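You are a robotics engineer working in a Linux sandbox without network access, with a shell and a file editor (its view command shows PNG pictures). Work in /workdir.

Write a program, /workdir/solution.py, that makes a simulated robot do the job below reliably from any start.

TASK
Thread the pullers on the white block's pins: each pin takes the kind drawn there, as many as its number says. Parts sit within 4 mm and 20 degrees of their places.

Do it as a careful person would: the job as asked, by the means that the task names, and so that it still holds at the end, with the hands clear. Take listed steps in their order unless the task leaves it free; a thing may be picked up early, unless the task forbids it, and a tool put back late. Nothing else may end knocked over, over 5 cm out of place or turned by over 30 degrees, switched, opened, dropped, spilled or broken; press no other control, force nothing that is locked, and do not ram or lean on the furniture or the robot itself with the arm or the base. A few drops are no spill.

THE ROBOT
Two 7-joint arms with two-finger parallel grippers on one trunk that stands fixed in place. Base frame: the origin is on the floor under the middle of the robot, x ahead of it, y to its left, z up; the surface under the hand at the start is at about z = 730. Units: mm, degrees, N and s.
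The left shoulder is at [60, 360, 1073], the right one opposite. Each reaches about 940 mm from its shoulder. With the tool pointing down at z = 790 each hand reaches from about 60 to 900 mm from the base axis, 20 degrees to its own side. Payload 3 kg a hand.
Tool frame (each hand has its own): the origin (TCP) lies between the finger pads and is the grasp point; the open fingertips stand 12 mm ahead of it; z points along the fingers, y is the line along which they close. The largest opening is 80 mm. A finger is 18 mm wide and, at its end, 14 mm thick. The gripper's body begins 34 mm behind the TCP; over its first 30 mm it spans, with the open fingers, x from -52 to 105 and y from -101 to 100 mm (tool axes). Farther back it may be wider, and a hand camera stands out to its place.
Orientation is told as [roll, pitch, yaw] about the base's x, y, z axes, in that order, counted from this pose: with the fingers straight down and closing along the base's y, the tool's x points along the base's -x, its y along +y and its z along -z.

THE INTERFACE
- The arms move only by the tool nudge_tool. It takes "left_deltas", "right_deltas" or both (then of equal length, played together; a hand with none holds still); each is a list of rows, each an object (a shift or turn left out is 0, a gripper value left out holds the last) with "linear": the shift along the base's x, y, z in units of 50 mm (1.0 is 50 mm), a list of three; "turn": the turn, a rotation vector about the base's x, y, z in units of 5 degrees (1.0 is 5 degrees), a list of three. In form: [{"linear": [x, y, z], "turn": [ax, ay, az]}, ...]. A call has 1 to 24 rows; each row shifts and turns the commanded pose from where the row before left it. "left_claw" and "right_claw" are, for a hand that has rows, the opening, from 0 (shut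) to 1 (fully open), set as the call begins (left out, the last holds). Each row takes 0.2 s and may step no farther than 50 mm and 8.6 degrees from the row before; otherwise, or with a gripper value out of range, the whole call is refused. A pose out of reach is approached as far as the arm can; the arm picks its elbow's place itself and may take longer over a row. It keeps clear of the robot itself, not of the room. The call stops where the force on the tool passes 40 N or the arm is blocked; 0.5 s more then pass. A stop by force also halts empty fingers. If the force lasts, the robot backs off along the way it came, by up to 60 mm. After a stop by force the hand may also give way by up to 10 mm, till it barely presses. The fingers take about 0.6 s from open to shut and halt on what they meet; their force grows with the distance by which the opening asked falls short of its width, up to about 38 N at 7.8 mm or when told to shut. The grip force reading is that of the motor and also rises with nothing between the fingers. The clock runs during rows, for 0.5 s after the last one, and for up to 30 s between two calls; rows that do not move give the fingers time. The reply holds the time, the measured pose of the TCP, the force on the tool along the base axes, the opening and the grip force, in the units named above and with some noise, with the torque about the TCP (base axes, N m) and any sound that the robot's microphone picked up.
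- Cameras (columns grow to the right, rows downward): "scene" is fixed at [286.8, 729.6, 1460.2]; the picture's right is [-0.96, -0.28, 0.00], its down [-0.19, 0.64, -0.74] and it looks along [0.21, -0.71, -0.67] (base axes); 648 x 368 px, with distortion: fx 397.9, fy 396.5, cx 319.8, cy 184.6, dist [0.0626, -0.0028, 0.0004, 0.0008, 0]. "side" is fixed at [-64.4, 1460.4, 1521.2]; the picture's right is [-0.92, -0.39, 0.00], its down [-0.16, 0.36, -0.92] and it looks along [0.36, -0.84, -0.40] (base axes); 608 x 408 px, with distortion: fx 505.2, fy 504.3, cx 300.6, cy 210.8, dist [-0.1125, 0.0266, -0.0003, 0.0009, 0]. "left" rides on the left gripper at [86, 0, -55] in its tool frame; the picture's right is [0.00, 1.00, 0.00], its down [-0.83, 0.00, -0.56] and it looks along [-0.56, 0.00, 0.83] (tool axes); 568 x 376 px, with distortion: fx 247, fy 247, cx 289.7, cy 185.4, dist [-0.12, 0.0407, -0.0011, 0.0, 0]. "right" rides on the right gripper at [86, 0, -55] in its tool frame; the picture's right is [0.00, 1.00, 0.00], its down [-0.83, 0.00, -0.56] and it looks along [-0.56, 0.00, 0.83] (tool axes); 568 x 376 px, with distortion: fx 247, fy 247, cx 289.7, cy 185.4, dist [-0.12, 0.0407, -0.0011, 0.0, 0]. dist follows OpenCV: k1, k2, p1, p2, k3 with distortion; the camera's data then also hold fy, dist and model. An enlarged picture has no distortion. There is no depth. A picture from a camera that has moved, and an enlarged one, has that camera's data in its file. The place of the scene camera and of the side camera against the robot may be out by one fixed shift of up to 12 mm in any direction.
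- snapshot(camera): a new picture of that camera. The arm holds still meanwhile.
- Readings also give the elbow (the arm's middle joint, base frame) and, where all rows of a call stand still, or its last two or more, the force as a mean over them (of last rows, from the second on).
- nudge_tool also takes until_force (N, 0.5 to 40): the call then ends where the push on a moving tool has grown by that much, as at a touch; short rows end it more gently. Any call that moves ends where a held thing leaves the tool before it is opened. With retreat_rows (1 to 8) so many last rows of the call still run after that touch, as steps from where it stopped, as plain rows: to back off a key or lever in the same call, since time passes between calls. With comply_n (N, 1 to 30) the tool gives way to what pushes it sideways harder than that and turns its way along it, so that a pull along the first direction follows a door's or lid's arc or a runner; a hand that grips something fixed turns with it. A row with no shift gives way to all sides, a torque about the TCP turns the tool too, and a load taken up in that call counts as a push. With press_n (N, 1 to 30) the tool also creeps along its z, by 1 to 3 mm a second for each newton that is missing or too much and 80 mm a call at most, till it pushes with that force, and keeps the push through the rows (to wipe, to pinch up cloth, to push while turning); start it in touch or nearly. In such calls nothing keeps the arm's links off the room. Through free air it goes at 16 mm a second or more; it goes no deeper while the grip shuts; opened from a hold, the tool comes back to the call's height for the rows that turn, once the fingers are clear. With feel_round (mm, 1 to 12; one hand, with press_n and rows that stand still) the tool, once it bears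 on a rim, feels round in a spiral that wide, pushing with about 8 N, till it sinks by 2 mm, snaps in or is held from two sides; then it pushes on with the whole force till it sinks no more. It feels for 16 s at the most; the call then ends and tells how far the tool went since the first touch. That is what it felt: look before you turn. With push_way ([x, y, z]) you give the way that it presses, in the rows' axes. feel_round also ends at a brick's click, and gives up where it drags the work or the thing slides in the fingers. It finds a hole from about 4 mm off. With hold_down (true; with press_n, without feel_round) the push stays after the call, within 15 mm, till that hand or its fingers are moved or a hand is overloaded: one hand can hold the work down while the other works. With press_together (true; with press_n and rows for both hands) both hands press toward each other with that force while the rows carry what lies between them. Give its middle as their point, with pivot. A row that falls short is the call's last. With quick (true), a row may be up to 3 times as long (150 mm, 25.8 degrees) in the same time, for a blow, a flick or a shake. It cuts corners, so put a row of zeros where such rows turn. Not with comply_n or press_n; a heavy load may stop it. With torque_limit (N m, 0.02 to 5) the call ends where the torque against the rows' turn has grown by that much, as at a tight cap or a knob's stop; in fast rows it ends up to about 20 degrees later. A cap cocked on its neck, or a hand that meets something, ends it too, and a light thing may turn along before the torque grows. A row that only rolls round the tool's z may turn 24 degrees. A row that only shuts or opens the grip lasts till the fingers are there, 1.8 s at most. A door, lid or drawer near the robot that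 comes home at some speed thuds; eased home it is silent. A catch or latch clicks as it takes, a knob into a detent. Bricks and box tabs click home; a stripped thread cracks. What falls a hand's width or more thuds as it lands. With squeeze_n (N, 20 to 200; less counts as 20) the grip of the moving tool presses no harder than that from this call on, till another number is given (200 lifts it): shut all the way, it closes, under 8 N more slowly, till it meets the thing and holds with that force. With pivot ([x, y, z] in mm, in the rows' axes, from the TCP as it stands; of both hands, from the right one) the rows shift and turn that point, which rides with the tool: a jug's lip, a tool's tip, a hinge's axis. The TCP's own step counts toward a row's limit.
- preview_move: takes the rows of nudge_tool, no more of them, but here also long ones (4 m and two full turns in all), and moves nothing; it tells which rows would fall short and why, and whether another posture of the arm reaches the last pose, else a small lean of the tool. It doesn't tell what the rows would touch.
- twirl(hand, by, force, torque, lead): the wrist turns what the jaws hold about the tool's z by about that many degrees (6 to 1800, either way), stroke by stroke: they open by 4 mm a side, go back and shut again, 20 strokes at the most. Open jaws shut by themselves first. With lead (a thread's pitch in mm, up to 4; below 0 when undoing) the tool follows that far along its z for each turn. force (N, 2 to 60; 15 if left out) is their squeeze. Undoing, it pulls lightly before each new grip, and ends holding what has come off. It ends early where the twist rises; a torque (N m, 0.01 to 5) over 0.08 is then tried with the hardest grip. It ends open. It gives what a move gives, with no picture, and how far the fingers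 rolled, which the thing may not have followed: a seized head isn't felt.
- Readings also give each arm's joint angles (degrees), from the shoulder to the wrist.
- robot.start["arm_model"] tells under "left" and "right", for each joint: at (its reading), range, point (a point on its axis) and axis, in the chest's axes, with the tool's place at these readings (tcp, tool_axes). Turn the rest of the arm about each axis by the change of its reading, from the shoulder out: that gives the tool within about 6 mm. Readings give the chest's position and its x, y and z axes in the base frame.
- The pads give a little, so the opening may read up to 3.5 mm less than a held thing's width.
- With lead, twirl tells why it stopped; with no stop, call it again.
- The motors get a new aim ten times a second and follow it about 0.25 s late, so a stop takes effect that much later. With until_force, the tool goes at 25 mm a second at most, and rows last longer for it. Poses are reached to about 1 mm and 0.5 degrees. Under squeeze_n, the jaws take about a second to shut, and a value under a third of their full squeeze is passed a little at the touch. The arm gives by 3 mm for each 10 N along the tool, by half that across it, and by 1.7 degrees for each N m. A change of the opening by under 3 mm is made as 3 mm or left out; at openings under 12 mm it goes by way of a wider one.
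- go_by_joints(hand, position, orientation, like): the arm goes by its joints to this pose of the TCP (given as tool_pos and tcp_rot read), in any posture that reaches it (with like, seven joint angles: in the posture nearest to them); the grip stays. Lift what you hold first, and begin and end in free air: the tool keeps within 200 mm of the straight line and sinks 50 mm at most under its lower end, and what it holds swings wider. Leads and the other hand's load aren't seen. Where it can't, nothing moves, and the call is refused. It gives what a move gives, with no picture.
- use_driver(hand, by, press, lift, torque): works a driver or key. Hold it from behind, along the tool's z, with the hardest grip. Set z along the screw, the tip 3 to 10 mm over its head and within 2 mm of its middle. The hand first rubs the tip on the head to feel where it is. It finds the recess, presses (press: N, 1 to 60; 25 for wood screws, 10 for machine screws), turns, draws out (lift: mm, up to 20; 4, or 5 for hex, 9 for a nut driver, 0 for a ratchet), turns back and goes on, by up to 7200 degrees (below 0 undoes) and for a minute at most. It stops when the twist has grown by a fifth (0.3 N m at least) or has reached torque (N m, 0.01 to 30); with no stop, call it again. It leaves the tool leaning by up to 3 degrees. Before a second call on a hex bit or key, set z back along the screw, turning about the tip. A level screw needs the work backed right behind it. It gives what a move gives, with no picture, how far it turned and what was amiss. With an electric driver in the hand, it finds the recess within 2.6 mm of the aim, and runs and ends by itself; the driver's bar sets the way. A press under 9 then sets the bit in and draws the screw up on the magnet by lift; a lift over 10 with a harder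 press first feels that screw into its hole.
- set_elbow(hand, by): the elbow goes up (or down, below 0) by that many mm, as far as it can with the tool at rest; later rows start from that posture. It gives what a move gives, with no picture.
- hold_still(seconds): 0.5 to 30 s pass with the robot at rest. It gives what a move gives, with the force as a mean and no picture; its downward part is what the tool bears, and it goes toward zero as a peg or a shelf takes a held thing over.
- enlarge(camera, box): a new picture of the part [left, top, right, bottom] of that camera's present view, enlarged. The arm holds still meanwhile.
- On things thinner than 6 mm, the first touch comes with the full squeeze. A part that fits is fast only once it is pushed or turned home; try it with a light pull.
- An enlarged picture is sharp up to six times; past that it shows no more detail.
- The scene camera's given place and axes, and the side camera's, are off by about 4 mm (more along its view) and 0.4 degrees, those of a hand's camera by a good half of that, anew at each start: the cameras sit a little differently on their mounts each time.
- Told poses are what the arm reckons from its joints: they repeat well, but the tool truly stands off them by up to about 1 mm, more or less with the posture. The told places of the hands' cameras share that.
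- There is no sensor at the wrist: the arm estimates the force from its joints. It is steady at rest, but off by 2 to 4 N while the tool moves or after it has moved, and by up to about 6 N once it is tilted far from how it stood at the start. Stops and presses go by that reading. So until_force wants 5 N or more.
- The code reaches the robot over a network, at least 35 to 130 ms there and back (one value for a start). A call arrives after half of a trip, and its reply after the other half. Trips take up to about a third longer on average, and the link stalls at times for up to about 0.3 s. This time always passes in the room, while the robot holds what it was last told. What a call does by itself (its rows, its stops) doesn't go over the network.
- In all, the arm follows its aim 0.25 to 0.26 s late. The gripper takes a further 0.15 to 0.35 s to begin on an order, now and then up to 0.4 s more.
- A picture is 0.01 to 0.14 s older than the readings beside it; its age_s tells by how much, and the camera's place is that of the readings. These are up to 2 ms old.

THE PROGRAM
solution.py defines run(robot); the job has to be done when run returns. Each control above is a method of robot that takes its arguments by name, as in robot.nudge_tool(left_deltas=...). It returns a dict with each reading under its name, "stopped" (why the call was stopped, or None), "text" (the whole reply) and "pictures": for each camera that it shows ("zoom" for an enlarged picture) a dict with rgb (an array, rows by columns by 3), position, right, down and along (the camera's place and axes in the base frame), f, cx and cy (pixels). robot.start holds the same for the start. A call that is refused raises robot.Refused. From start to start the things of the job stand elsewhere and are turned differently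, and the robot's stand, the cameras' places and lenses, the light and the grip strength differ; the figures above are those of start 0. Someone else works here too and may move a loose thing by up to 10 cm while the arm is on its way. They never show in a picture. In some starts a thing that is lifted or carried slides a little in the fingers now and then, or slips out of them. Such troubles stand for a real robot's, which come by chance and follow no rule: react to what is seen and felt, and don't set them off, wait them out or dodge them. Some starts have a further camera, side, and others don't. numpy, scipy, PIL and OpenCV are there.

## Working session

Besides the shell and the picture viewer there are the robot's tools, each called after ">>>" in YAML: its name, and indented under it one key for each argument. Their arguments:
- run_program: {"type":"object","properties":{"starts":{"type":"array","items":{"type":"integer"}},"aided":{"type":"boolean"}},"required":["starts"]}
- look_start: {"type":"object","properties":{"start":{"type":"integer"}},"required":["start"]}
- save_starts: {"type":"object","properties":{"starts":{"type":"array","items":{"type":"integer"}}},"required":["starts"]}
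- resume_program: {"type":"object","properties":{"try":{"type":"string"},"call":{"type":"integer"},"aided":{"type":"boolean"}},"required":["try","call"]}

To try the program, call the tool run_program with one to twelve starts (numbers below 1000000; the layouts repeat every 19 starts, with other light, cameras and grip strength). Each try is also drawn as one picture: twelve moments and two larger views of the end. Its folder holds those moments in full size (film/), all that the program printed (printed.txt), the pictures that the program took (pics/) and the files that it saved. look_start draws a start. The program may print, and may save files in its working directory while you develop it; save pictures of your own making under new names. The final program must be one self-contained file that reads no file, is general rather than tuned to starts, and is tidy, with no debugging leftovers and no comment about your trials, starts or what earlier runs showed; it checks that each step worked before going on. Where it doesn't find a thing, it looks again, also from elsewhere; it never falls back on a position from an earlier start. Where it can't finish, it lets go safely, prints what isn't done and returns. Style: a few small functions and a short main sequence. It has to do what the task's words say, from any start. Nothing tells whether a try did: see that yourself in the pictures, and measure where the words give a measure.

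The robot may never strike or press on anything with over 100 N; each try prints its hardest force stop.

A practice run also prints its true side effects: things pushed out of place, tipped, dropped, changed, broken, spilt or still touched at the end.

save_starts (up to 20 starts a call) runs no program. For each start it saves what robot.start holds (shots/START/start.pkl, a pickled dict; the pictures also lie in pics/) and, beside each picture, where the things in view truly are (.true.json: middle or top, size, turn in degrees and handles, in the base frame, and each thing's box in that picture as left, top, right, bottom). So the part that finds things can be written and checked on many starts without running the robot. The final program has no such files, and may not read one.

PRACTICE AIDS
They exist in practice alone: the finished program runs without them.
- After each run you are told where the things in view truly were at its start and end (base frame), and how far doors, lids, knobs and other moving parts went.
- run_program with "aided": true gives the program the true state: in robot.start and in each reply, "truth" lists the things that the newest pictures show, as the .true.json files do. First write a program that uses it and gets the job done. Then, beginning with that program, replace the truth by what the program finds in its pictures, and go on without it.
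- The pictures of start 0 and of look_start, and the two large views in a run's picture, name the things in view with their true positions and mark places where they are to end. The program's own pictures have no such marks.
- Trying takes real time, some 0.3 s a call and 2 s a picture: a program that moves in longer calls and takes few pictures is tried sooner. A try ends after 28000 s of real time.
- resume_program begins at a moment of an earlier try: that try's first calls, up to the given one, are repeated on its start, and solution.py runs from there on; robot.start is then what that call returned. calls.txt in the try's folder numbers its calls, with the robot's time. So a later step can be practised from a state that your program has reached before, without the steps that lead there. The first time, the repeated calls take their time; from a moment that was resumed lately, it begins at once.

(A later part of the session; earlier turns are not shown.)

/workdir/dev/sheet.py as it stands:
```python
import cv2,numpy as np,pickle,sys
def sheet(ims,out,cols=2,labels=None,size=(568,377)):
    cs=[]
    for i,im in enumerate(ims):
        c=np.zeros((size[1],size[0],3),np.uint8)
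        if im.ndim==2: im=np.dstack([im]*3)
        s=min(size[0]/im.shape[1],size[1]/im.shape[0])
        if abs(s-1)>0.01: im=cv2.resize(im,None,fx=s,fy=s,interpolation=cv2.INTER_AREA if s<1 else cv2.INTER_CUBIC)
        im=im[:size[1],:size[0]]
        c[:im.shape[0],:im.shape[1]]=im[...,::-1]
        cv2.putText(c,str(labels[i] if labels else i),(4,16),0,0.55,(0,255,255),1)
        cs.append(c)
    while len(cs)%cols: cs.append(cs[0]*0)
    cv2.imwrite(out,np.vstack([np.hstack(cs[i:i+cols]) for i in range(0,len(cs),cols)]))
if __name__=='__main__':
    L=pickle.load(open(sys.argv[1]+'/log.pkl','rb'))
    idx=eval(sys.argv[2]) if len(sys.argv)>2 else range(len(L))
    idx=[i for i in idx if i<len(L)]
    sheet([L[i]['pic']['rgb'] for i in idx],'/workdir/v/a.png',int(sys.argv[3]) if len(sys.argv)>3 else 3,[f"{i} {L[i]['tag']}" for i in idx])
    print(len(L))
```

View /workdir/v/a.png

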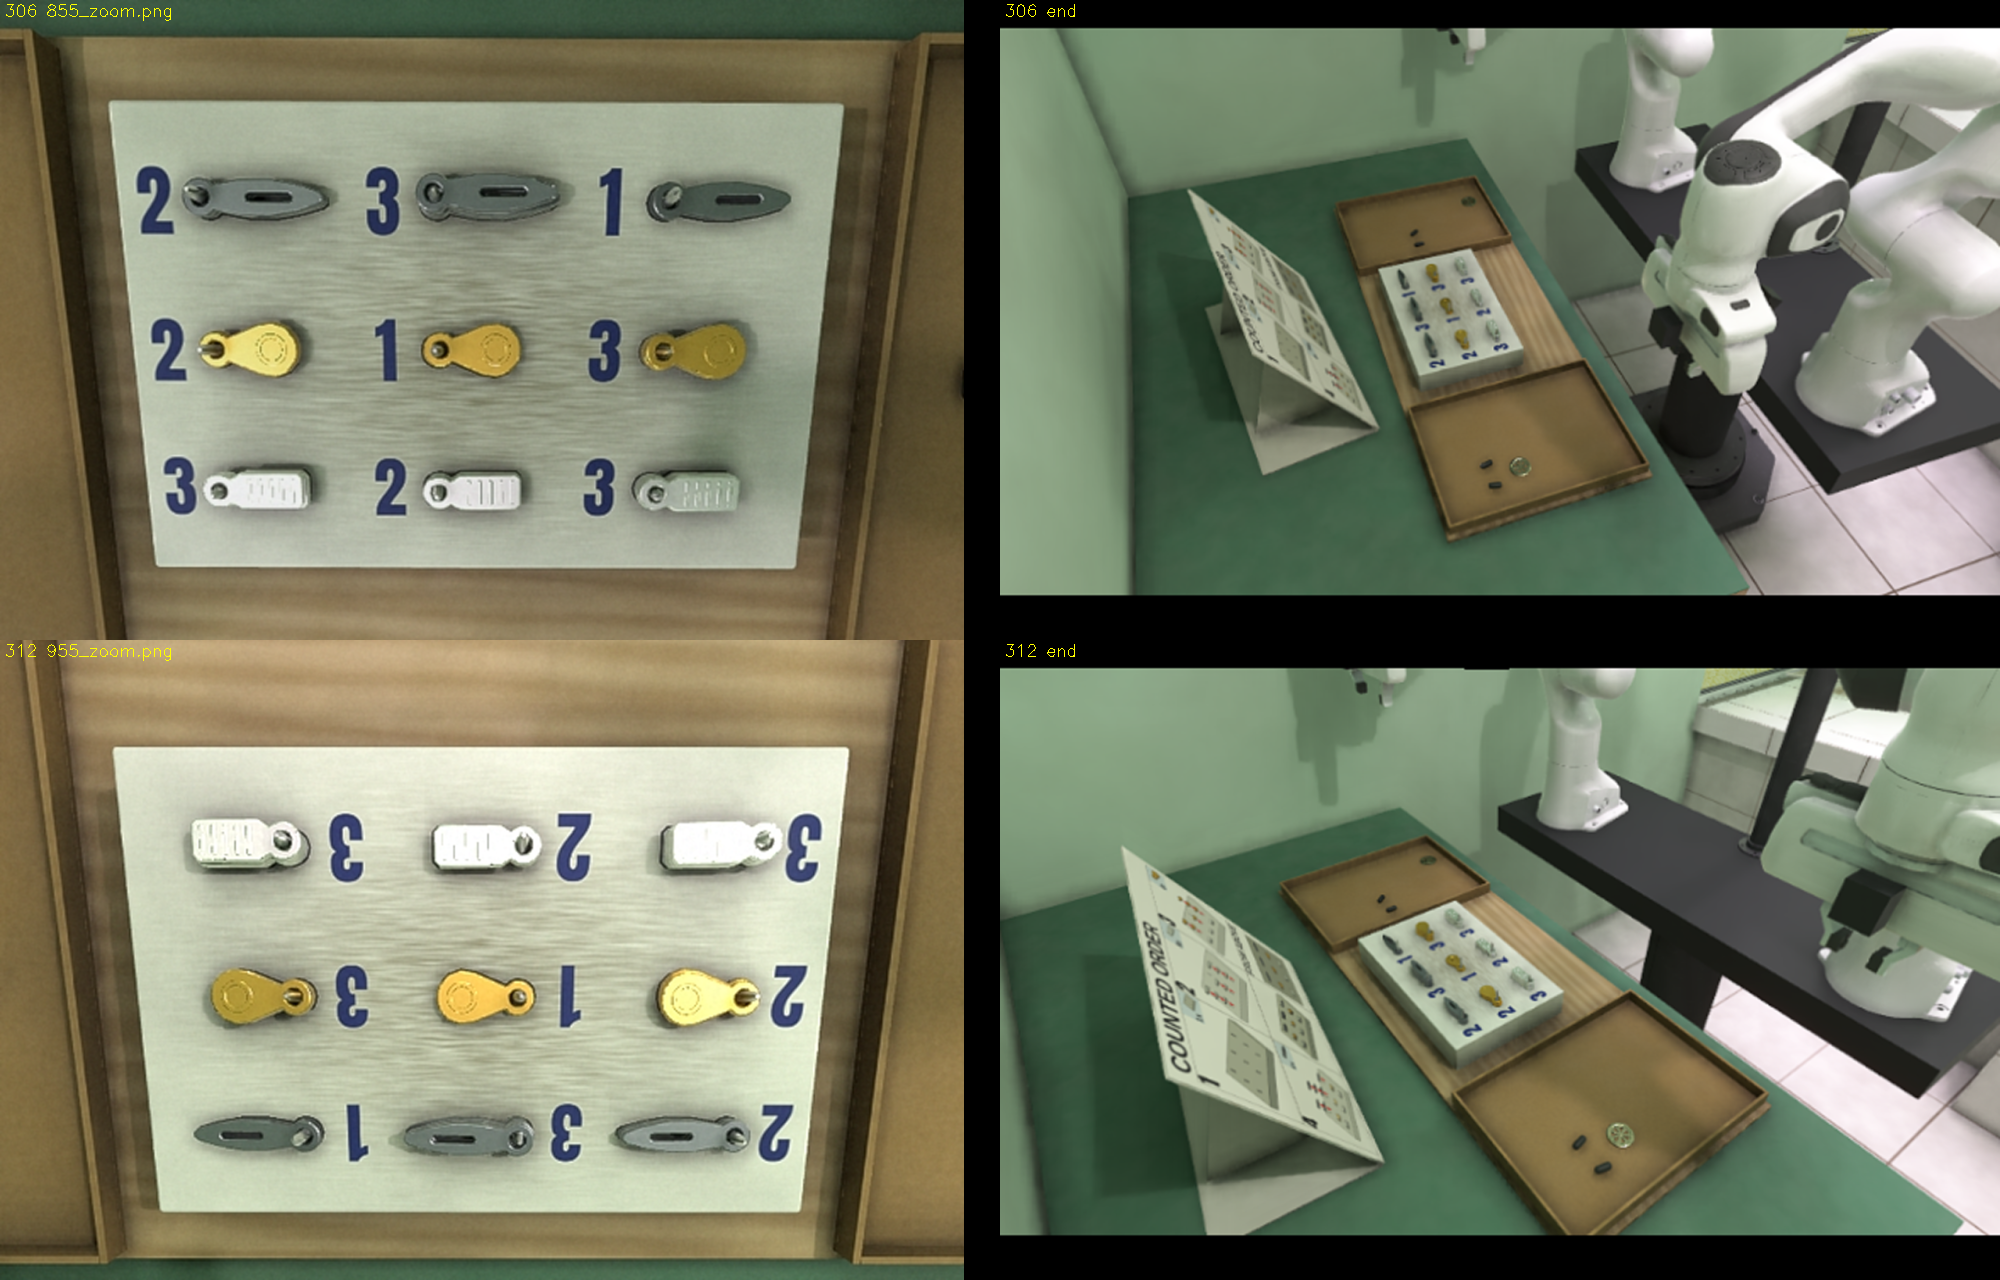

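>>> run_program:
  starts: [316,317,318,319,320,321,322,4107,5119,60031,70007,812018]
  aided: false

```text
start 316: the program ran to its end; ended at 1200 s after 813 calls; force stops 0; side effects: none; picture: runs/022_start316/film.png
truly, at the start (base frame, mm): ribbed bag puller middle [770.0, -22.0, 741.0], turned -63.0 degrees; ribbed bag puller middle [580.0, 298.0, 745.0], turned -70.0 degrees; ribbed bag puller middle [535.0, -242.0, 745.0], turned -146.0 degrees; ribbed bag puller middle [581.0, 176.0, 745.0], turned 158.0 degrees; ribbed bag puller middle [635.0, -423.0, 745.0], turned 19.0 degrees; ribbed bag puller middle [804.0, -265.0, 732.0], turned 93.0 degrees; ribbed bag puller middle [842.0, 227.0, 732.0], turned -106.0 degrees; ribbed bag puller middle [658.0, -333.0, 745.0], turned 169.0 degrees; teardrop bag puller middle [430.0, 50.0, 739.0], turned -176.0 degrees; teardrop bag puller middle [506.0, -83.0, 741.0], turned -112.0 degrees; teardrop bag puller middle [730.0, -359.0, 745.0], turned 23.0 degrees; teardrop bag puller middle [503.0, 185.0, 745.0], turned -34.0 degrees; teardrop bag puller middle [611.0, 350.0, 745.0], turned -174.0 degrees; teardrop bag puller middle [467.0, 110.0, 741.0], turned 153.0 degrees; long bag puller middle [727.0, -279.0, 745.0], turned 82.0 degrees; long bag puller middle [532.0, -371.0, 745.0], turned 84.0 degrees
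truly, at the end (base frame, mm): ribbed bag puller middle [584.0, -22.0, 791.0], turned -86.0 degrees; ribbed bag puller middle [583.0, 69.0, 796.0], turned -89.0 degrees; ribbed bag puller middle [582.0, -22.0, 786.0], turned -90.0 degrees; ribbed bag puller middle [583.0, 69.0, 786.0], turned -90.0 degrees; ribbed bag puller middle [582.0, -114.0, 786.0], turned -90.0 degrees; ribbed bag puller middle [582.0, -114.0, 796.0], turned -90.0 degrees; ribbed bag puller middle [583.0, 68.0, 791.0], turned -90.0 degrees; ribbed bag puller middle [582.0, -114.0, 791.0], turned -90.0 degrees; teardrop bag puller middle [640.0, -23.0, 786.0], turned -90.0 degrees; teardrop bag puller middle [641.0, -114.0, 791.0], turned -91.0 degrees; teardrop bag puller middle [641.0, -114.0, 796.0], turned -91.0 degrees; teardrop bag puller middle [640.0, 70.0, 791.0], turned -90.0 degrees; teardrop bag puller middle [641.0, 69.0, 786.0], turned -90.0 degrees; teardrop bag puller middle [640.0, -113.0, 786.0], turned -91.0 degrees; long bag puller middle [698.0, -29.0, 786.0], turned -91.0 degrees; long bag puller middle [699.0, -120.0, 786.0], turned -90.0 degrees

start 317: the program ran to its end; ended at 1114 s after 724 calls; force stops 0; side effects: none; picture: runs/022_start317/film.png
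truly, at the start (base frame, mm): ribbed bag puller middle [786.0, 297.0, 732.0], turned 179.0 degrees; ribbed bag puller middle [450.0, 270.0, 745.0], turned 126.0 degrees; ribbed bag puller middle [580.0, -304.0, 745.0], turned -101.0 degrees; ribbed bag puller middle [524.0, 233.0, 745.0], turned 19.0 degrees; ribbed bag puller middle [529.0, -309.0, 745.0], turned 172.0 degrees; ribbed bag puller middle [749.0, -262.0, 732.0], turned -96.0 degrees; ribbed bag puller middle [733.0, 406.0, 732.0], turned -94.0 degrees; ribbed bag puller middle [710.0, 100.0, 741.0], turned -99.0 degrees; teardrop bag puller middle [416.0, 32.0, 741.0], turned -142.0 degrees; teardrop bag puller middle [445.0, -67.0, 741.0], turned -56.0 degrees; teardrop bag puller middle [628.0, -321.0, 745.0], turned -97.0 degrees; teardrop bag puller middle [516.0, 303.0, 745.0], turned 30.0 degrees; teardrop bag puller middle [519.0, 355.0, 745.0], turned 86.0 degrees; teardrop bag puller middle [401.0, 148.0, 741.0], turned 42.0 degrees; long bag puller middle [677.0, -229.0, 745.0], turned 82.0 degrees; long bag puller middle [482.0, -321.0, 745.0], turned 84.0 degrees
truly, at the end (base frame, mm): ribbed bag puller middle [533.0, 119.0, 791.0], turned -89.0 degrees; ribbed bag puller middle [532.0, 28.0, 791.0], turned -90.0 degrees; ribbed bag puller middle [531.0, -65.0, 791.0], turned -90.0 degrees; ribbed bag puller middle [532.0, 28.0, 786.0], turned -91.0 degrees; ribbed bag puller middle [532.0, -64.0, 786.0], turned -90.0 degrees; ribbed bag puller middle [532.0, -64.0, 796.0], turned -90.0 degrees; ribbed bag puller middle [532.0, 119.0, 796.0], turned -89.0 degrees; ribbed bag puller middle [532.0, 118.0, 786.0], turned -89.0 degrees; teardrop bag puller middle [590.0, -65.0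, 786.0], turned -90.0 degrees; teardrop bag puller middle [589.0, -65.0, 791.0], turned -91.0 degrees; teardrop bag puller middle [591.0, -64.0, 796.0], turned -90.0 degrees; teardrop bag puller middle [590.0, 120.0, 791.0], turned -91.0 degrees; teardrop bag puller middle [589.0, 119.0, 786.0], turned -91.0 degrees; teardrop bag puller middle [590.0, 28.0, 786.0], turned -90.0 degrees; long bag puller middle [648.0, 22.0, 786.0], turned -90.0 degrees; long bag puller middle [648.0, -70.0, 786.0], turned -90.0 degrees

start 318: the program ran to its end; ended at 1223 s after 787 calls; force stops 0; side effects: none; picture: runs/022_start318/film.png
truly, at the start (base frame, mm): ribbed bag puller middle [658.0, 132.0, 745.0], turned -90.0 degrees; ribbed bag puller middle [630.0, 267.0, 745.0], turned -161.0 degrees; ribbed bag puller middle [591.0, -523.0, 745.0], turned -157.0 degrees; ribbed bag puller middle [580.0, 309.0, 732.0], turned -178.0 degrees; ribbed bag puller middle [492.0, -284.0, 741.0], turned 178.0 degrees; ribbed bag puller middle [782.0, -500.0, 732.0], turned -90.0 degrees; ribbed bag puller middle [680.0, 72.0, 745.0], turned 170.0 degrees; ribbed bag puller middle [673.0, -336.0, 745.0], turned 108.0 degrees; teardrop bag puller middle [485.0, 155.0, 745.0], turned -73.0 degrees; teardrop bag puller middle [471.0, -372.0, 745.0], turned -175.0 degrees; teardrop bag puller middle [787.0, -413.0, 732.0], turned 101.0 degrees; teardrop bag puller middle [494.0, -92.0, 741.0], turned -166.0 degrees; teardrop bag puller middle [528.0, 101.0, 745.0], turned 88.0 degrees; teardrop bag puller middle [607.0, 116.0, 745.0], turned 130.0 degrees; long bag puller middle [727.0, -379.0, 745.0], turned 82.0 degrees; long bag puller middle [532.0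, -471.0, 745.0], turned 84.0 degrees
truly, at the end (base frame, mm): ribbed bag puller middle [584.0, -32.0, 786.0], turned -90.0 degrees; ribbed bag puller middle [584.0, -31.0, 796.0], turned -90.0 degrees; ribbed bag puller middle [582.0, -214.0, 786.0], turned -91.0 degrees; ribbed bag puller middle [583.0, -123.0, 791.0], turned -90.0 degrees; ribbed bag puller middle [583.0, -122.0, 786.0], turned -90.0 degrees; ribbed bag puller middle [582.0, -214.0, 791.0], turned -91.0 degrees; ribbed bag puller middle [583.0, -30.0, 791.0], turned -89.0 degrees; ribbed bag puller middle [582.0, -214.0, 796.0], turned -91.0 degrees; teardrop bag puller middle [641.0, -31.0, 786.0], turned -90.0 degrees; teardrop bag puller middle [641.0, -213.0, 796.0], turned -91.0 degrees; teardrop bag puller middle [641.0, -122.0, 786.0], turned -90.0 degrees; teardrop bag puller middle [641.0, -214.0, 791.0], turned -91.0 degrees; teardrop bag puller middle [641.0, -31.0, 791.0], turned -91.0 degrees; teardrop bag puller middle [640.0, -214.0, 786.0], turned -92.0 degrees; long bag puller middle [698.0, -130.0, 786.0], turned -91.0 degrees; long bag puller middle [699.0, -222.0, 786.0], turned -90.0 degrees

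start 319: the program ran to its end; ended at 1473 s after 941 calls; force stops 2, the hardest at 40 N; side effects: none; picture: runs/022_start319/film.png
truly, at the start (base frame, mm): ribbed bag puller middle [880.0, 367.0, 732.0], turned -114.0 degrees; ribbed bag puller middle [542.0, 150.0, 741.0], turned 32.0 degrees; ribbed bag puller middle [555.0, -56.0, 741.0], turned 47.0 degrees; ribbed bag puller middle [527.0, 252.0, 745.0], turned -139.0 degrees; ribbed bag puller middle [482.0, -130.0, 739.0], turned 114.0 degrees; ribbed bag puller middle [857.0, -344.0, 732.0], turned -129.0 degrees; ribbed bag puller middle [828.0, 111.0, 740.0], turned -51.0 degrees; ribbed bag puller middle [788.0, -362.0, 745.0], turned 179.0 degrees; teardrop bag puller middle [584.0, 384.0, 745.0], turned 49.0 degrees; teardrop bag puller middle [571.0, -199.0, 745.0], turned -97.0 degrees; teardrop bag puller middle [856.0, -202.0, 732.0], turned -169.0 degrees; teardrop bag puller middle [539.0, 72.0, 741.0], turned -55.0 degrees; teardrop bag puller middle [478.0, 404.0, 732.0], turned 99.0 degrees; teardrop bag puller middle [646.0, 296.0, 745.0], turned -167.0 degrees; long bag puller middle [777.0, -229.0, 745.0], turned 82.0 degrees; long bag puller middle [582.0, -321.0, 745.0], turned 84.0 degrees
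truly, at the end (base frame, mm): ribbed bag puller middle [633.0, 119.0, 796.0], turned -90.0 degrees; ribbed bag puller middle [633.0, 120.0, 786.0], turned -90.0 degrees; ribbed bag puller middle [631.0, 27.0, 786.0], turned -90.0 degrees; ribbed bag puller middle [633.0, 120.0, 791.0], turned -89.0 degrees; ribbed bag puller middle [631.0, -65.0, 796.0], turned -90.0 degrees; ribbed bag puller middle [631.0, -65.0, 791.0], turned -89.0 degrees; ribbed bag puller middle [632.0, 27.0, 791.0], turned -90.0 degrees; ribbed bag puller middle [631.0, -66.0, 786.0], turned -91.0 degrees; teardrop bag puller middle [691.0, 119.0, 786.0], turned -91.0 degrees; teardrop bag puller middle [690.0, -64.0, 791.0], turned -89.0 degrees; teardrop bag puller middle [690.0, -65.0, 796.0], turned -90.0 degrees; teardrop bag puller middle [690.0, -64.0, 786.0], turned -91.0 degrees; teardrop bag puller middle [690.0, 28.0, 786.0], turned -90.0 degrees; teardrop bag puller middle [691.0, 119.0, 791.0], turned -89.0 degrees; long bag puller middle [749.0, 112.0, 786.0], turned -90.0 degrees; long bag puller middle [750.0, -72.0, 786.0], turned -85.0 degrees

start 320: the program ran to its end; ended at 1130 s after 753 calls; force stops 0; side effects: none; picture: runs/022_start320/film.png
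truly, at the start (base frame, mm): ribbed bag puller middle [758.0, 160.0, 732.0], turned 9.0 degrees; ribbed bag puller middle [401.0, 41.0, 741.0], turned -158.0 degrees; ribbed bag puller middle [606.0, -463.0, 745.0], turned -118.0 degrees; ribbed bag puller middle [562.0, 164.0, 745.0], turned -154.0 degrees; ribbed bag puller middle [415.0, -93.0, 741.0], turned 129.0 degrees; ribbed bag puller middle [704.0, -412.0, 745.0], turned 86.0 degrees; ribbed bag puller middle [682.0, 228.0, 745.0], turned -77.0 degrees; ribbed bag puller middle [628.0, -329.0, 745.0], turned -87.0 degrees; teardrop bag puller middle [438.0, -164.0, 741.0], turned -88.0 degrees; teardrop bag puller middle [423.0, -335.0, 745.0], turned 107.0 degrees; teardrop bag puller middle [653.0, -398.0, 745.0], turned 109.0 degrees; teardrop bag puller middle [476.0, 208.0, 745.0], turned 111.0 degrees; teardrop bag puller middle [708.0, 365.0, 737.0], turned -121.0 degrees; teardrop bag puller middle [467.0, 131.0, 745.0], turned 74.0 degrees; long bag puller middle [677.0, -329.0, 745.0], turned 82.0 degrees; long bag puller middle [482.0, -421.0, 745.0], turned 84.0 degrees
truly, at the end (base frame, mm): ribbed bag puller middle [532.0, 19.0, 791.0], turned -90.0 degrees; ribbed bag puller middle [533.0, 19.0, 786.0], turned -89.0 degrees; ribbed bag puller middle [532.0, -165.0, 786.0], turned -90.0 degrees; ribbed bag puller middle [533.0, 20.0, 796.0], turned -89.0 degrees; ribbed bag puller middle [532.0, -72.0, 786.0], turned -90.0 degrees; ribbed bag puller middle [532.0, -164.0, 791.0], turned -90.0 degrees; ribbed bag puller middle [532.0, -73.0, 791.0], turned -89.0 degrees; ribbed bag puller middle [532.0, -165.0, 796.0], turned -90.0 degrees; teardrop bag puller middle [590.0,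 -163.0, 786.0], turned -89.0 degrees; teardrop bag puller middle [590.0, -163.0, 791.0], turned -89.0 degrees; teardrop bag puller middle [590.0, -164.0, 796.0], turned -89.0 degrees; teardrop bag puller middle [590.0, 20.0, 791.0], turned -91.0 degrees; teardrop bag puller middle [590.0, 19.0, 786.0], turned -90.0 degrees; teardrop bag puller middle [590.0, -72.0, 786.0], turned -90.0 degrees; long bag puller middle [648.0, -78.0, 786.0], turned -89.0 degrees; long bag puller middle [648.0, -170.0, 786.0], turned -89.0 degrees

start 321: the program ran to its end; ended at 1267 s after 867 calls; force stops 3, the hardest at 40 N; side effects: none; picture: runs/022_start321/film.png
truly, at the start (base frame, mm): ribbed bag puller middle [688.0, 284.0, 745.0], turned -71.0 degrees; ribbed bag puller middle [483.0, 466.0, 732.0], turned -150.0 degrees; ribbed bag puller middle [461.0, -23.0, 741.0], turned 113.0 degrees; ribbed bag puller middle [672.0, 457.0, 737.0], turned -180.0 degrees; ribbed bag puller middle [536.0, -414.0, 738.0], turned -72.0 degrees; ribbed bag puller middle [695.0, -359.0, 745.0], turned 89.0 degrees; ribbed bag puller middle [814.0, 264.0, 732.0], turned 109.0 degrees; ribbed bag puller middle [735.0, -122.0, 732.0], turned 106.0 degrees; teardrop bag puller middle [452.0, 182.0, 741.0], turned -87.0 degrees; teardrop bag puller middle [376.0, 26.0, 732.0], turned 85.0 degrees; teardrop bag puller middle [624.0, -211.0, 745.0], turned -53.0 degrees; teardrop bag puller middle [562.0, 414.0, 745.0], turned 80.0 degrees; teardrop bag puller middle [412.0, 125.0, 741.0], turned -2.0 degrees; teardrop bag puller middle [547.0, 227.0, 745.0], turned -160.0 degrees; long bag puller middle [677.0, -229.0, 745.0], turned 82.0 degrees; long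 bag puller middle [482.0, -321.0, 745.0], turned 84.0 degrees
truly, at the end (base frame, mm): ribbed bag puller middle [533.0, 119.0, 791.0], turned -90.0 degrees; ribbed bag puller middle [533.0, 27.0, 791.0], turned -89.0 degrees; ribbed bag puller middle [533.0, 27.0, 786.0], turned -90.0 degrees; ribbed bag puller middle [533.0, 119.0, 796.0], turned -89.0 degrees; ribbed bag puller middle [532.0, -64.0, 791.0], turned -90.0 degrees; ribbed bag puller middle [532.0, -64.0, 786.0], turned -90.0 degrees; ribbed bag puller middle [533.0, 119.0, 786.0], turned -90.0 degrees; ribbed bag puller middle [532.0, -64.0, 796.0], turned -91.0 degrees; teardrop bag puller middle [590.0, 28.0, 786.0], turned -90.0 degrees; teardrop bag puller middle [590.0, -65.0, 791.0], turned -90.0 degrees; teardrop bag puller middle [591.0, -64.0, 796.0], turned -90.0 degrees; teardrop bag puller middle [591.0, 119.0, 786.0], turned -90.0 degrees; teardrop bag puller middle [590.0, -65.0, 786.0], turned -90.0 degrees; teardrop bag puller middle [589.0, 120.0, 791.0], turned -90.0 degrees; long bag puller middle [649.0, 20.0, 786.0], turned -91.0 degrees; long bag puller middle [648.0, -72.0, 786.0], turned -91.0 degrees

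start 322: the program ran to its end; ended at 1037 s after 703 calls; force stops 0; side effects: none; picture: runs/022_start322/film.png
truly, at the start (base frame, mm): ribbed bag puller middle [760.0, 370.0, 732.0], turned 160.0 degrees; ribbed bag puller middle [499.0, 375.0, 745.0], turned -38.0 degrees; ribbed bag puller middle [481.0, -222.0, 745.0], turned 153.0 degrees; ribbed bag puller middle [470.0, 306.0, 745.0], turned 24.0 degrees; ribbed bag puller middle [454.0, -413.0, 732.0], turned 13.0 degrees; ribbed bag puller middle [755.0, -330.0, 732.0], turned -115.0 degrees; ribbed bag puller middle [652.0, 291.0, 745.0], turned -141.0 degrees; ribbed bag puller middle [679.0, -319.0, 745.0], turned 104.0 degrees; teardrop bag puller middle [516.0, 276.0, 745.0], turned 89.0 degrees; teardrop bag puller middle [451.0, -125.0, 741.0], turned -178.0 degrees; teardrop bag puller middle [745.0, -256.0, 732.0], turned 0.0 degrees; teardrop bag puller middle [463.0, 100.0, 741.0], turned 77.0 degrees; teardrop bag puller middle [427.0, 157.0, 741.0], turned 82.0 degrees; teardrop bag puller middle [410.0, 51.0, 741.0], turned -117.0 degrees; long bag puller middle [677.0, -229.0, 745.0], turned 82.0 degrees; long bag puller middle [482.0, -321.0, 745.0], turned 84.0 degrees
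truly, at the end (base frame, mm): ribbed bag puller middle [532.0, 119.0, 796.0], turned -90.0 degrees; ribbed bag puller middle [532.0, 27.0, 791.0], turned -89.0 degrees; ribbed bag puller middle [532.0, 27.0, 786.0], turned -90.0 degrees; ribbed bag puller middle [532.0, 119.0, 786.0], turned -89.0 degrees; ribbed bag puller middle [532.0, -66.0, 786.0], turned -89.0 degrees; ribbed bag puller middle [532.0, -65.0, 796.0], turned -91.0 degrees; ribbed bag puller middle [532.0, 120.0, 791.0], turned -89.0 degrees; ribbed bag puller middle [531.0, -65.0, 791.0], turned -89.0 degrees; teardrop bag puller middle [591.0, 120.0, 786.0], turned -90.0 degrees; teardrop bag puller middle [590.0, -65.0, 791.0], turned -90.0 degrees; teardrop bag puller middle [590.0, -65.0, 796.0], turned -89.0 degrees; teardrop bag puller middle [590.0, 27.0, 786.0], turned -90.0 degrees; teardrop bag puller middle [590.0, 119.0, 791.0], turned -90.0 degrees; teardrop bag puller middle [590.0, -65.0, 786.0], turned -90.0 degrees; long bag puller middle [648.0, 20.0, 786.0], turned -90.0 degrees; long bag puller middle [648.0, -72.0, 786.0], turned -90.0 degrees

start 4107: the program ran to its end; ended at 1307 s after 884 calls; force stops 4, the hardest at 40 N; side effects: none; picture: runs/022_start4107/film.png
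truly, at the start (base frame, mm): ribbed bag puller middle [790.0, 239.0, 732.0], turned -102.0 degrees; ribbed bag puller middle [518.0, 219.0, 745.0], turned -173.0 degrees; ribbed bag puller middle [486.0, -301.0, 745.0], turned -151.0 degrees; ribbed bag puller middle [529.0, 294.0, 745.0], turned -9.0 degrees; ribbed bag puller middle [487.0, -390.0, 745.0], turned -177.0 degrees; ribbed bag puller middle [727.0, -421.0, 745.0], turned 90.0 degrees; ribbed bag puller middle [785.0, 152.0, 738.0], turned 48.0 degrees; ribbed bag puller middle [781.0, -150.0, 738.0], turned -72.0 degrees; teardrop bag puller middle [528.0, 173.0, 745.0], turned 102.0 degrees; teardrop bag puller middle [510.0, -138.0, 741.0], turned 125.0 degrees; teardrop bag puller middle [686.0, -392.0, 745.0], turned -130.0 degrees; teardrop bag puller middle [585.0, 141.0, 745.0], turned -117.0 degrees; teardrop bag puller middle [473.0, 4.0, 741.0], turned 81.0 degrees; teardrop bag puller middle [466.0, 148.0, 745.0], turned 21.0 degrees; long bag puller middle [727.0, -329.0, 745.0], turned 82.0 degrees; long bag puller middle [532.0, -421.0, 745.0], turned 84.0 degrees
truly, at the end (base frame, mm): ribbed bag puller middle [583.0, 19.0, 791.0], turned -90.0 degrees; ribbed bag puller middle [583.0, 20.0, 786.0], turned -89.0 degrees; ribbed bag puller middle [582.0, -164.0, 796.0], turned -91.0 degrees; ribbed bag puller middle [583.0, -73.0, 791.0], turned -90.0 degrees; ribbed bag puller middle [582.0, -164.0, 791.0], turned -90.0 degrees; ribbed bag puller middle [582.0, -164.0, 786.0], turned -90.0 degrees; ribbed bag puller middle [583.0, 19.0, 796.0], turned -90.0 degrees; ribbed bag puller middle [583.0, -72.0, 786.0], turned -90.0 degrees; teardrop bag puller middle [640.0,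 20.0, 786.0], turned -91.0 degrees; teardrop bag puller middle [641.0, -164.0, 791.0], turned -90.0 degrees; teardrop bag puller middle [641.0, -165.0, 796.0], turned -89.0 degrees; teardrop bag puller middle [640.0, 20.0, 791.0], turned -91.0 degrees; teardrop bag puller middle [640.0, -165.0, 786.0], turned -90.0 degrees; teardrop bag puller middle [640.0, -72.0, 786.0], turned -90.0 degrees; long bag puller middle [699.0, -79.0, 791.0], turned -90.0 degrees; long bag puller middle [699.0, -171.0, 786.0], turned -91.0 degrees

start 5119: the program ran to its end; ended at 1358 s after 901 calls; force stops 1, the hardest at 40 N; side effects: none; picture: runs/022_start5119/film.png
truly, at the start (base frame, mm): ribbed bag puller middle [753.0, 19.0, 732.0], turned 83.0 degrees; ribbed bag puller middle [457.0, 32.0, 741.0], turned -178.0 degrees; ribbed bag puller middle [493.0, -467.0, 737.0], turned 77.0 degrees; ribbed bag puller middle [427.0, 172.0, 745.0], turned 164.0 degrees; ribbed bag puller middle [685.0, -424.0, 745.0], turned 9.0 degrees; ribbed bag puller middle [741.0, -313.0, 732.0], turned -109.0 degrees; ribbed bag puller middle [690.0, 294.0, 745.0], turned -172.0 degrees; ribbed bag puller middle [638.0, -377.0, 745.0], turned 0.0 degrees; teardrop bag puller middle [534.0, 229.0, 745.0], turned -55.0 degrees; teardrop bag puller middle [541.0, -420.0, 745.0], turned 174.0 degrees; teardrop bag puller middle [726.0, -164.0, 738.0], turned -96.0 degrees; teardrop bag puller middle [548.0, 326.0, 745.0], turned -137.0 degrees; teardrop bag puller middle [428.0, 122.0, 741.0], turned 74.0 degrees; teardrop bag puller middle [398.0, 36.0, 741.0], turned -94.0 degrees; long bag puller middle [677.0, -279.0, 745.0], turned 82.0 degrees; long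 bag puller middle [482.0, -371.0, 745.0], turned 84.0 degrees
truly, at the end (base frame, mm): ribbed bag puller middle [533.0, 70.0, 796.0], turned -89.0 degrees; ribbed bag puller middle [531.0, 69.0, 786.0], turned -92.0 degrees; ribbed bag puller middle [532.0, -114.0, 796.0], turned -90.0 degrees; ribbed bag puller middle [531.0, 69.0, 791.0], turned -93.0 degrees; ribbed bag puller middle [532.0, -115.0, 791.0], turned -90.0 degrees; ribbed bag puller middle [532.0, -22.0, 786.0], turned -90.0 degrees; ribbed bag puller middle [532.0, -23.0, 791.0], turned -89.0 degrees; ribbed bag puller middle [532.0, -114.0, 786.0], turned -90.0 degrees; teardrop bag puller middle [590.0, 71.0, 791.0], turned -90.0 degrees; teardrop bag puller middle [590.0, -113.0, 796.0], turned -90.0 degrees; teardrop bag puller middle [590.0, -115.0, 791.0], turned -90.0 degrees; teardrop bag puller middle [591.0, 69.0, 786.0], turned -90.0 degrees; teardrop bag puller middle [590.0, -22.0, 786.0], turned -91.0 degrees; teardrop bag puller middle [589.0, -114.0, 786.0], turned -91.0 degrees; long bag puller middle [648.0, -28.0, 786.0], turned -90.0 degrees; long bag puller middle [648.0, -120.0, 786.0], turned -91.0 degrees

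start 60031: the program ran to its end; ended at 1338 s after 897 calls; force stops 2, the hardest at 40 N; side effects: none; picture: runs/022_start60031/film.png
truly, at the start (base frame, mm): ribbed bag puller middle [741.0, 138.0, 745.0], turned 104.0 degrees; ribbed bag puller middle [548.0, 153.0, 745.0], turned -131.0 degrees; ribbed bag puller middle [426.0, -370.0, 732.0], turned -91.0 degrees; ribbed bag puller middle [597.0, 315.0, 745.0], turned -162.0 degrees; ribbed bag puller middle [520.0, -297.0, 745.0], turned -98.0 degrees; ribbed bag puller middle [714.0, -414.0, 745.0], turned -97.0 degrees; ribbed bag puller middle [790.0, 182.0, 737.0], turned -10.0 degrees; ribbed bag puller middle [785.0, -62.0, 738.0], turned -133.0 degrees; teardrop bag puller middle [501.0, -11.0, 741.0], turned -146.0 degrees; teardrop bag puller middle [477.0, -201.0, 741.0], turned -3.0 degrees; teardrop bag puller middle [777.0, -177.0, 740.0], turned 56.0 degrees; teardrop bag puller middle [607.0, 234.0, 745.0], turned 165.0 degrees; teardrop bag puller middle [500.0, -122.0, 741.0], turned -148.0 degrees; teardrop bag puller middle [421.0, -13.0, 732.0], turned -68.0 degrees; long bag puller middle [727.0, -329.0, 745.0], turned 82.0 degrees; long bag puller middle [532.0, -421.0, 745.0], turned 84.0 degrees
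truly, at the end (base frame, mm): ribbed bag puller middle [583.0, 19.0, 786.0], turned -91.0 degrees; ribbed bag puller middle [581.0, 19.0, 791.0], turned -91.0 degrees; ribbed bag puller middle [583.0, -164.0, 791.0], turned -90.0 degrees; ribbed bag puller middle [582.0, -74.0, 786.0], turned -90.0 degrees; ribbed bag puller middle [583.0, -165.0, 796.0], turned -90.0 degrees; ribbed bag puller middle [582.0, -165.0, 786.0], turned -90.0 degrees; ribbed bag puller middle [581.0, 19.0, 796.0], turned -90.0 degrees; ribbed bag puller middle [582.0, -74.0, 791.0], turned -90.0 degrees; teardrop bag puller middle [641.0, -73.0, 786.0], turned -90.0 degrees; teardrop bag puller middle [640.0, -163.0, 791.0], turned -91.0 degrees; teardrop bag puller middle [641.0, -164.0, 786.0], turned -92.0 degrees; teardrop bag puller middle [641.0, 19.0, 786.0], turned -90.0 degrees; teardrop bag puller middle [641.0, -165.0, 796.0], turned -91.0 degrees; teardrop bag puller middle [640.0, 20.0, 791.0], turned -90.0 degrees; long bag puller middle [699.0, -79.0, 791.0], turned -89.0 degrees; long bag puller middle [698.0, -171.0, 786.0], turned -90.0 degrees

start 70007: the program ran to its end; ended at 1191 s after 772 calls; force stops 0; side effects: none; picture: runs/022_start70007/film.png
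truly, at the start (base frame, mm): ribbed bag puller middle [843.0, 178.0, 732.0], turned -157.0 degrees; ribbed bag puller middle [626.0, 128.0, 745.0], turned 14.0 degrees; ribbed bag puller middle [619.0, -454.0, 745.0], turned -18.0 degrees; ribbed bag puller middle [577.0, 290.0, 745.0], turned 110.0 degrees; ribbed bag puller middle [762.0, -515.0, 732.0], turned 27.0 degrees; ribbed bag puller middle [832.0, -314.0, 732.0], turned 80.0 degrees; ribbed bag puller middle [762.0, 299.0, 745.0], turned -168.0 degrees; ribbed bag puller middle [712.0, -364.0, 745.0], turned -16.0 degrees; teardrop bag puller middle [497.0, -98.0, 741.0], turned -164.0 degrees; teardrop bag puller middle [488.0, -421.0, 745.0], turned 90.0 degrees; teardrop bag puller middle [833.0, -193.0, 732.0], turned 151.0 degrees; teardrop bag puller middle [543.0, 356.0, 739.0], turned 7.0 degrees; teardrop bag puller middle [626.0, 248.0, 745.0], turned 77.0 degrees; teardrop bag puller middle [512.0, 64.0, 741.0], turned 11.0 degrees; long bag puller middle [757.0, -329.0, 745.0], turned 82.0 degrees; long bag puller middle [562.0, -421.0, 745.0], turned 84.0 degrees
truly, at the end (base frame, mm): ribbed bag puller middle [612.0, 19.0, 791.0], turned -89.0 degrees; ribbed bag puller middle [613.0, 18.0, 786.0], turned -89.0 degrees; ribbed bag puller middle [613.0, -164.0, 786.0], turned -90.0 degrees; ribbed bag puller middle [612.0, 19.0, 796.0], turned -89.0 degrees; ribbed bag puller middle [612.0, -164.0, 791.0], turned -90.0 degrees; ribbed bag puller middle [612.0, -73.0, 786.0], turned -89.0 degrees; ribbed bag puller middle [612.0, -73.0, 791.0], turned -89.0 degrees; ribbed bag puller middle [612.0, -166.0, 796.0], turned -90.0 degrees; teardrop bag puller middle [669.0, -165.0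, 786.0], turned -90.0 degrees; teardrop bag puller middle [670.0, -165.0, 796.0], turned -89.0 degrees; teardrop bag puller middle [669.0, -165.0, 791.0], turned -90.0 degrees; teardrop bag puller middle [670.0, 19.0, 791.0], turned -90.0 degrees; teardrop bag puller middle [670.0, 20.0, 786.0], turned -91.0 degrees; teardrop bag puller middle [670.0, -73.0, 786.0], turned -91.0 degrees; long bag puller middle [728.0, -80.0, 791.0], turned -90.0 degrees; long bag puller middle [728.0, -173.0, 786.0], turned -91.0 degrees

start 812018: the program ran to its end; ended at 1318 s after 869 calls; force stops 1, the hardest at 40 N; side effects: none; picture: runs/022_start812018/film.png
truly, at the start (base frame, mm): ribbed bag puller middle [880.0, 368.0, 732.0], turned -113.0 degrees; ribbed bag puller middle [542.0, 151.0, 741.0], turned 32.0 degrees; ribbed bag puller middle [555.0, -55.0, 741.0], turned 47.0 degrees; ribbed bag puller middle [527.0, 252.0, 745.0], turned -139.0 degrees; ribbed bag puller middle [483.0, -130.0, 739.0], turned 114.0 degrees; ribbed bag puller middle [857.0, -344.0, 732.0], turned -129.0 degrees; ribbed bag puller middle [827.0, 112.0, 740.0], turned -51.0 degrees; ribbed bag puller middle [788.0, -361.0, 745.0], turned 179.0 degrees; teardrop bag puller middle [583.0, 384.0, 745.0], turned 49.0 degrees; teardrop bag puller middle [571.0, -199.0, 745.0], turned -97.0 degrees; teardrop bag puller middle [856.0, -201.0, 732.0], turned -169.0 degrees; teardrop bag puller middle [539.0, 72.0, 741.0], turned -55.0 degrees; teardrop bag puller middle [478.0, 404.0, 732.0], turned 99.0 degrees; teardrop bag puller middle [646.0, 296.0, 745.0], turned -167.0 degrees; long bag puller middle [777.0, -229.0, 745.0], turned 82.0 degrees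; long bag puller middle [582.0, -321.0, 745.0], turned 84.0 degrees
truly, at the end (base frame, mm): ribbed bag puller middle [633.0, 28.0, 791.0], turned -89.0 degrees; ribbed bag puller middle [632.0, 119.0, 786.0], turned -90.0 degrees; ribbed bag puller middle [633.0, 27.0, 786.0], turned -90.0 degrees; ribbed bag puller middle [632.0, 119.0, 791.0], turned -90.0 degrees; ribbed bag puller middle [631.0, -65.0, 796.0], turned -91.0 degrees; ribbed bag puller middle [631.0, -64.0, 791.0], turned -90.0 degrees; ribbed bag puller middle [632.0, 119.0, 796.0], turned -89.0 degrees; ribbed bag puller middle [631.0, -65.0, 786.0], turned -90.0 degrees; teardrop bag puller middle [690.0, 120.0, 786.0], turned -90.0 degrees; teardrop bag puller middle [691.0, -63.0, 791.0], turned -91.0 degrees; teardrop bag puller middle [691.0, -63.0, 796.0], turned -91.0 degrees; teardrop bag puller middle [691.0, -65.0, 786.0], turned -91.0 degrees; teardrop bag puller middle [690.0, 27.0, 786.0], turned -90.0 degrees; teardrop bag puller middle [689.0, 120.0, 791.0], turned -90.0 degrees; long bag puller middle [748.0, 113.0, 786.0], turned -91.0 degrees; long bag puller middle [748.0, -72.0, 786.0], turned -90.0 degrees
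```

```bash
cd /workdir; cmp solution.py runs/022_start316/solution.py && cmp solution.py runs/021_start304/solution.py && echo identical; for d in runs/02[12]_start*; do echo "$d printed=$(wc -c < $d/printed.txt) snapshots at: $(grep snapshot $d/calls.txt | awk '{printf "%s(%ds) ", $1, $2}' | cut -d' ' -f11-)"; done; cat runs/022_start*/printed.txt; OMP_NUM_THREADS=1 python3 dev/heights.py 22; python3 - <<'E'
import sys,glob,cv2
sys.path[:0]=['/workdir/dev']
from sheet import sheet
ims=[];lab=[]
for f in sorted(glob.glob('/workdir/runs/022_start*')):
    s=f.split('start')[-1]
    z=sorted(glob.glob(f+'/pics/*_zoom.png'),key=lambda x:int(x.split('/')[-1].split('_')[0]))
    ims.append(cv2.imread(z[-3])[...,::-1].copy()); lab.append(s)
    ims.append(cv2.imread(sorted(glob.glob(f+'/film/*'))[-1])[...,::-1].copy()); lab.append(f'{s} end')
sheet(ims[:12],'/workdir/v/a.png',4,lab[:12],size=(500,320))
sheet(ims[12:],'/workdir/v/b.png',4,lab[12:],size=(500,320))
E
```

```text
identical
runs/021_start304 printed=0 snapshots at: 38(59s) 42(65s) 795(1235s) 
runs/021_start305 printed=0 snapshots at: 36(61s) 41(67s) 737(1152s) 885(1381s) 
runs/021_start306 printed=0 snapshots at: 38(61s) 41(65s) 794(1183s) 
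runs/021_start307 printed=0 snapshots at: 35(53s) 39(58s) 197(307s) 342(533s) 850(1277s) 
runs/021_start308 printed=0 snapshots at: 39(61s) 43(66s) 746(1156s) 
runs/021_start309 printed=0 snapshots at: 37(55s) 42(61s) 690(1034s) 
runs/021_start310 printed=0 snapshots at: 37(54s) 42(60s) 789(1150s) 
runs/021_start311 printed=0 snapshots at: 38(56s) 41(60s) 758(1107s) 
runs/021_start312 printed=0 snapshots at: 36(57s) 39(61s) 892(1332s) 
runs/021_start313 printed=0 snapshots at: 35(55s) 38(58s) 791(1218s) 
runs/021_start314 printed=0 snapshots at: 38(55s) 43(61s) 832(1236s) 
runs/021_start315 printed=0 snapshots at: 36(57s) 40(63s) 428(655s) 784(1206s) 
runs/022_start316 printed=0 snapshots at: 37(56s) 42(62s) 445(661s) 805(1185s) 
runs/022_start317 printed=0 snapshots at: 43(66s) 48(72s) 713(1097s) 
runs/022_start318 printed=0 snapshots at: 35(57s) 40(64s) 780(1212s) 
runs/022_start319 printed=0 snapshots at: 34(56s) 38(61s) 321(517s) 596(929s) 607(943s) 825(1286s) 932(1459s) 
runs/022_start320 printed=0 snapshots at: 38(60s) 42(65s) 745(1118s) 
runs/022_start321 printed=0 snapshots at: 40(60s) 45(66s) 858(1253s) 
runs/022_start322 printed=0 snapshots at: 39(58s) 42(62s) 695(1023s) 
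runs/022_start4107 printed=0 snapshots at: 38(56s) 43(62s) 209(314s) 361(545s) 810(1192s) 875(1293s) 
runs/022_start5119 printed=0 snapshots at: 37(56s) 42(62s) 894(1348s) 
runs/022_start60031 printed=0 snapshots at: 38(54s) 43(60s) 467(694s) 887(1323s) 
runs/022_start70007 printed=0 snapshots at: 34(55s) 39(62s) 764(1178s) 
runs/022_start812018 printed=0 snapshots at: 36(55s) 41(61s) 321(493s) 859(1303s) 
316 want 2: 1.84 layers, yaw -86, off +1.9 -0.0 | want 3: 3.04 layers, yaw -90, off +0.4 +1.7 | want 1: 0.37 layers, yaw -90, off +0.5 +0.5
317 want 2: 2.60 layers, yaw -90, off -1.0 -0.7 | want 3: 2.98 layers, yaw -90, off -0.3 +0.0 | want 1: 0.77 layers, yaw -90, off -0.8 +0.0
318 want 2: 2.55 layers, yaw -89, off +0.0 -0.3 | want 3: 3.04 layers, yaw -91, off +0.4 -0.6 | want 1: 1.06 layers, yaw -90, off -0.0 -0.3
319 want 2: 2.32 layers, yaw -89, off +0.3 -1.5 | want 3: 3.17 layers, yaw -90, off +0.3 -1.0 | want 1: 1.40 layers, yaw -84, off +0.4 -0.2
320 want 2: 2.27 layers, yaw -90, off -0.2 -0.7 | want 3: 3.25 layers, yaw -90, off +0.1 +0.6 | want 1: 1.26 layers, yaw -90, off -1.5 +1.4
321 want 2: 2.23 layers, yaw -90, off -0.5 -1.0 | want 3: 3.08 layers, yaw -91, off +0.6 -0.6 | want 1: 0.81 layers, yaw -91, off -1.1 -1.3
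322 want 2: 2.43 layers, yaw -90, off -0.7 -2.2 | want 3: 3.14 layers, yaw -90, off -0.4 -1.2 | want 1: 2.67 layers, yaw -90, off -2.3 +0.9
4107 want 2: 2.42 layers, yaw -90, off -0.7 -0.1 | want 3: 3.11 layers, yaw -89, off +0.2 +0.1 | want 1: 1.49 layers, yaw -91, off -1.2 +0.2
5119 want 2: 2.07 layers, yaw -90, off -0.2 -0.0 | want 3: 3.00 layers, yaw -91, off -0.1 +0.4 | want 1: 1.17 layers, yaw -91, off -1.0 +1.1
60031 want 2: 2.57 layers, yaw -90, off -0.3 -1.6 | want 3: 3.46 layers, yaw -91, off +0.2 -0.9 | want 1: 1.03 layers, yaw -90, off -1.3 +0.1
70007 want 2: 2.64 layers, yaw -89, off -0.6 -2.5 | want 3: 3.06 layers, yaw -91, off -0.8 -1.2 | want 1: 1.12 layers, yaw -91, off -1.3 -1.5
812018 want 2: 2.52 layers, yaw -91, off -1.6 -2.1 | want 3: 3.19 layers, yaw -90, off -0.1 -1.2 | want 1: 0.96 layers, yaw -90, off -0.8 -0.8
```

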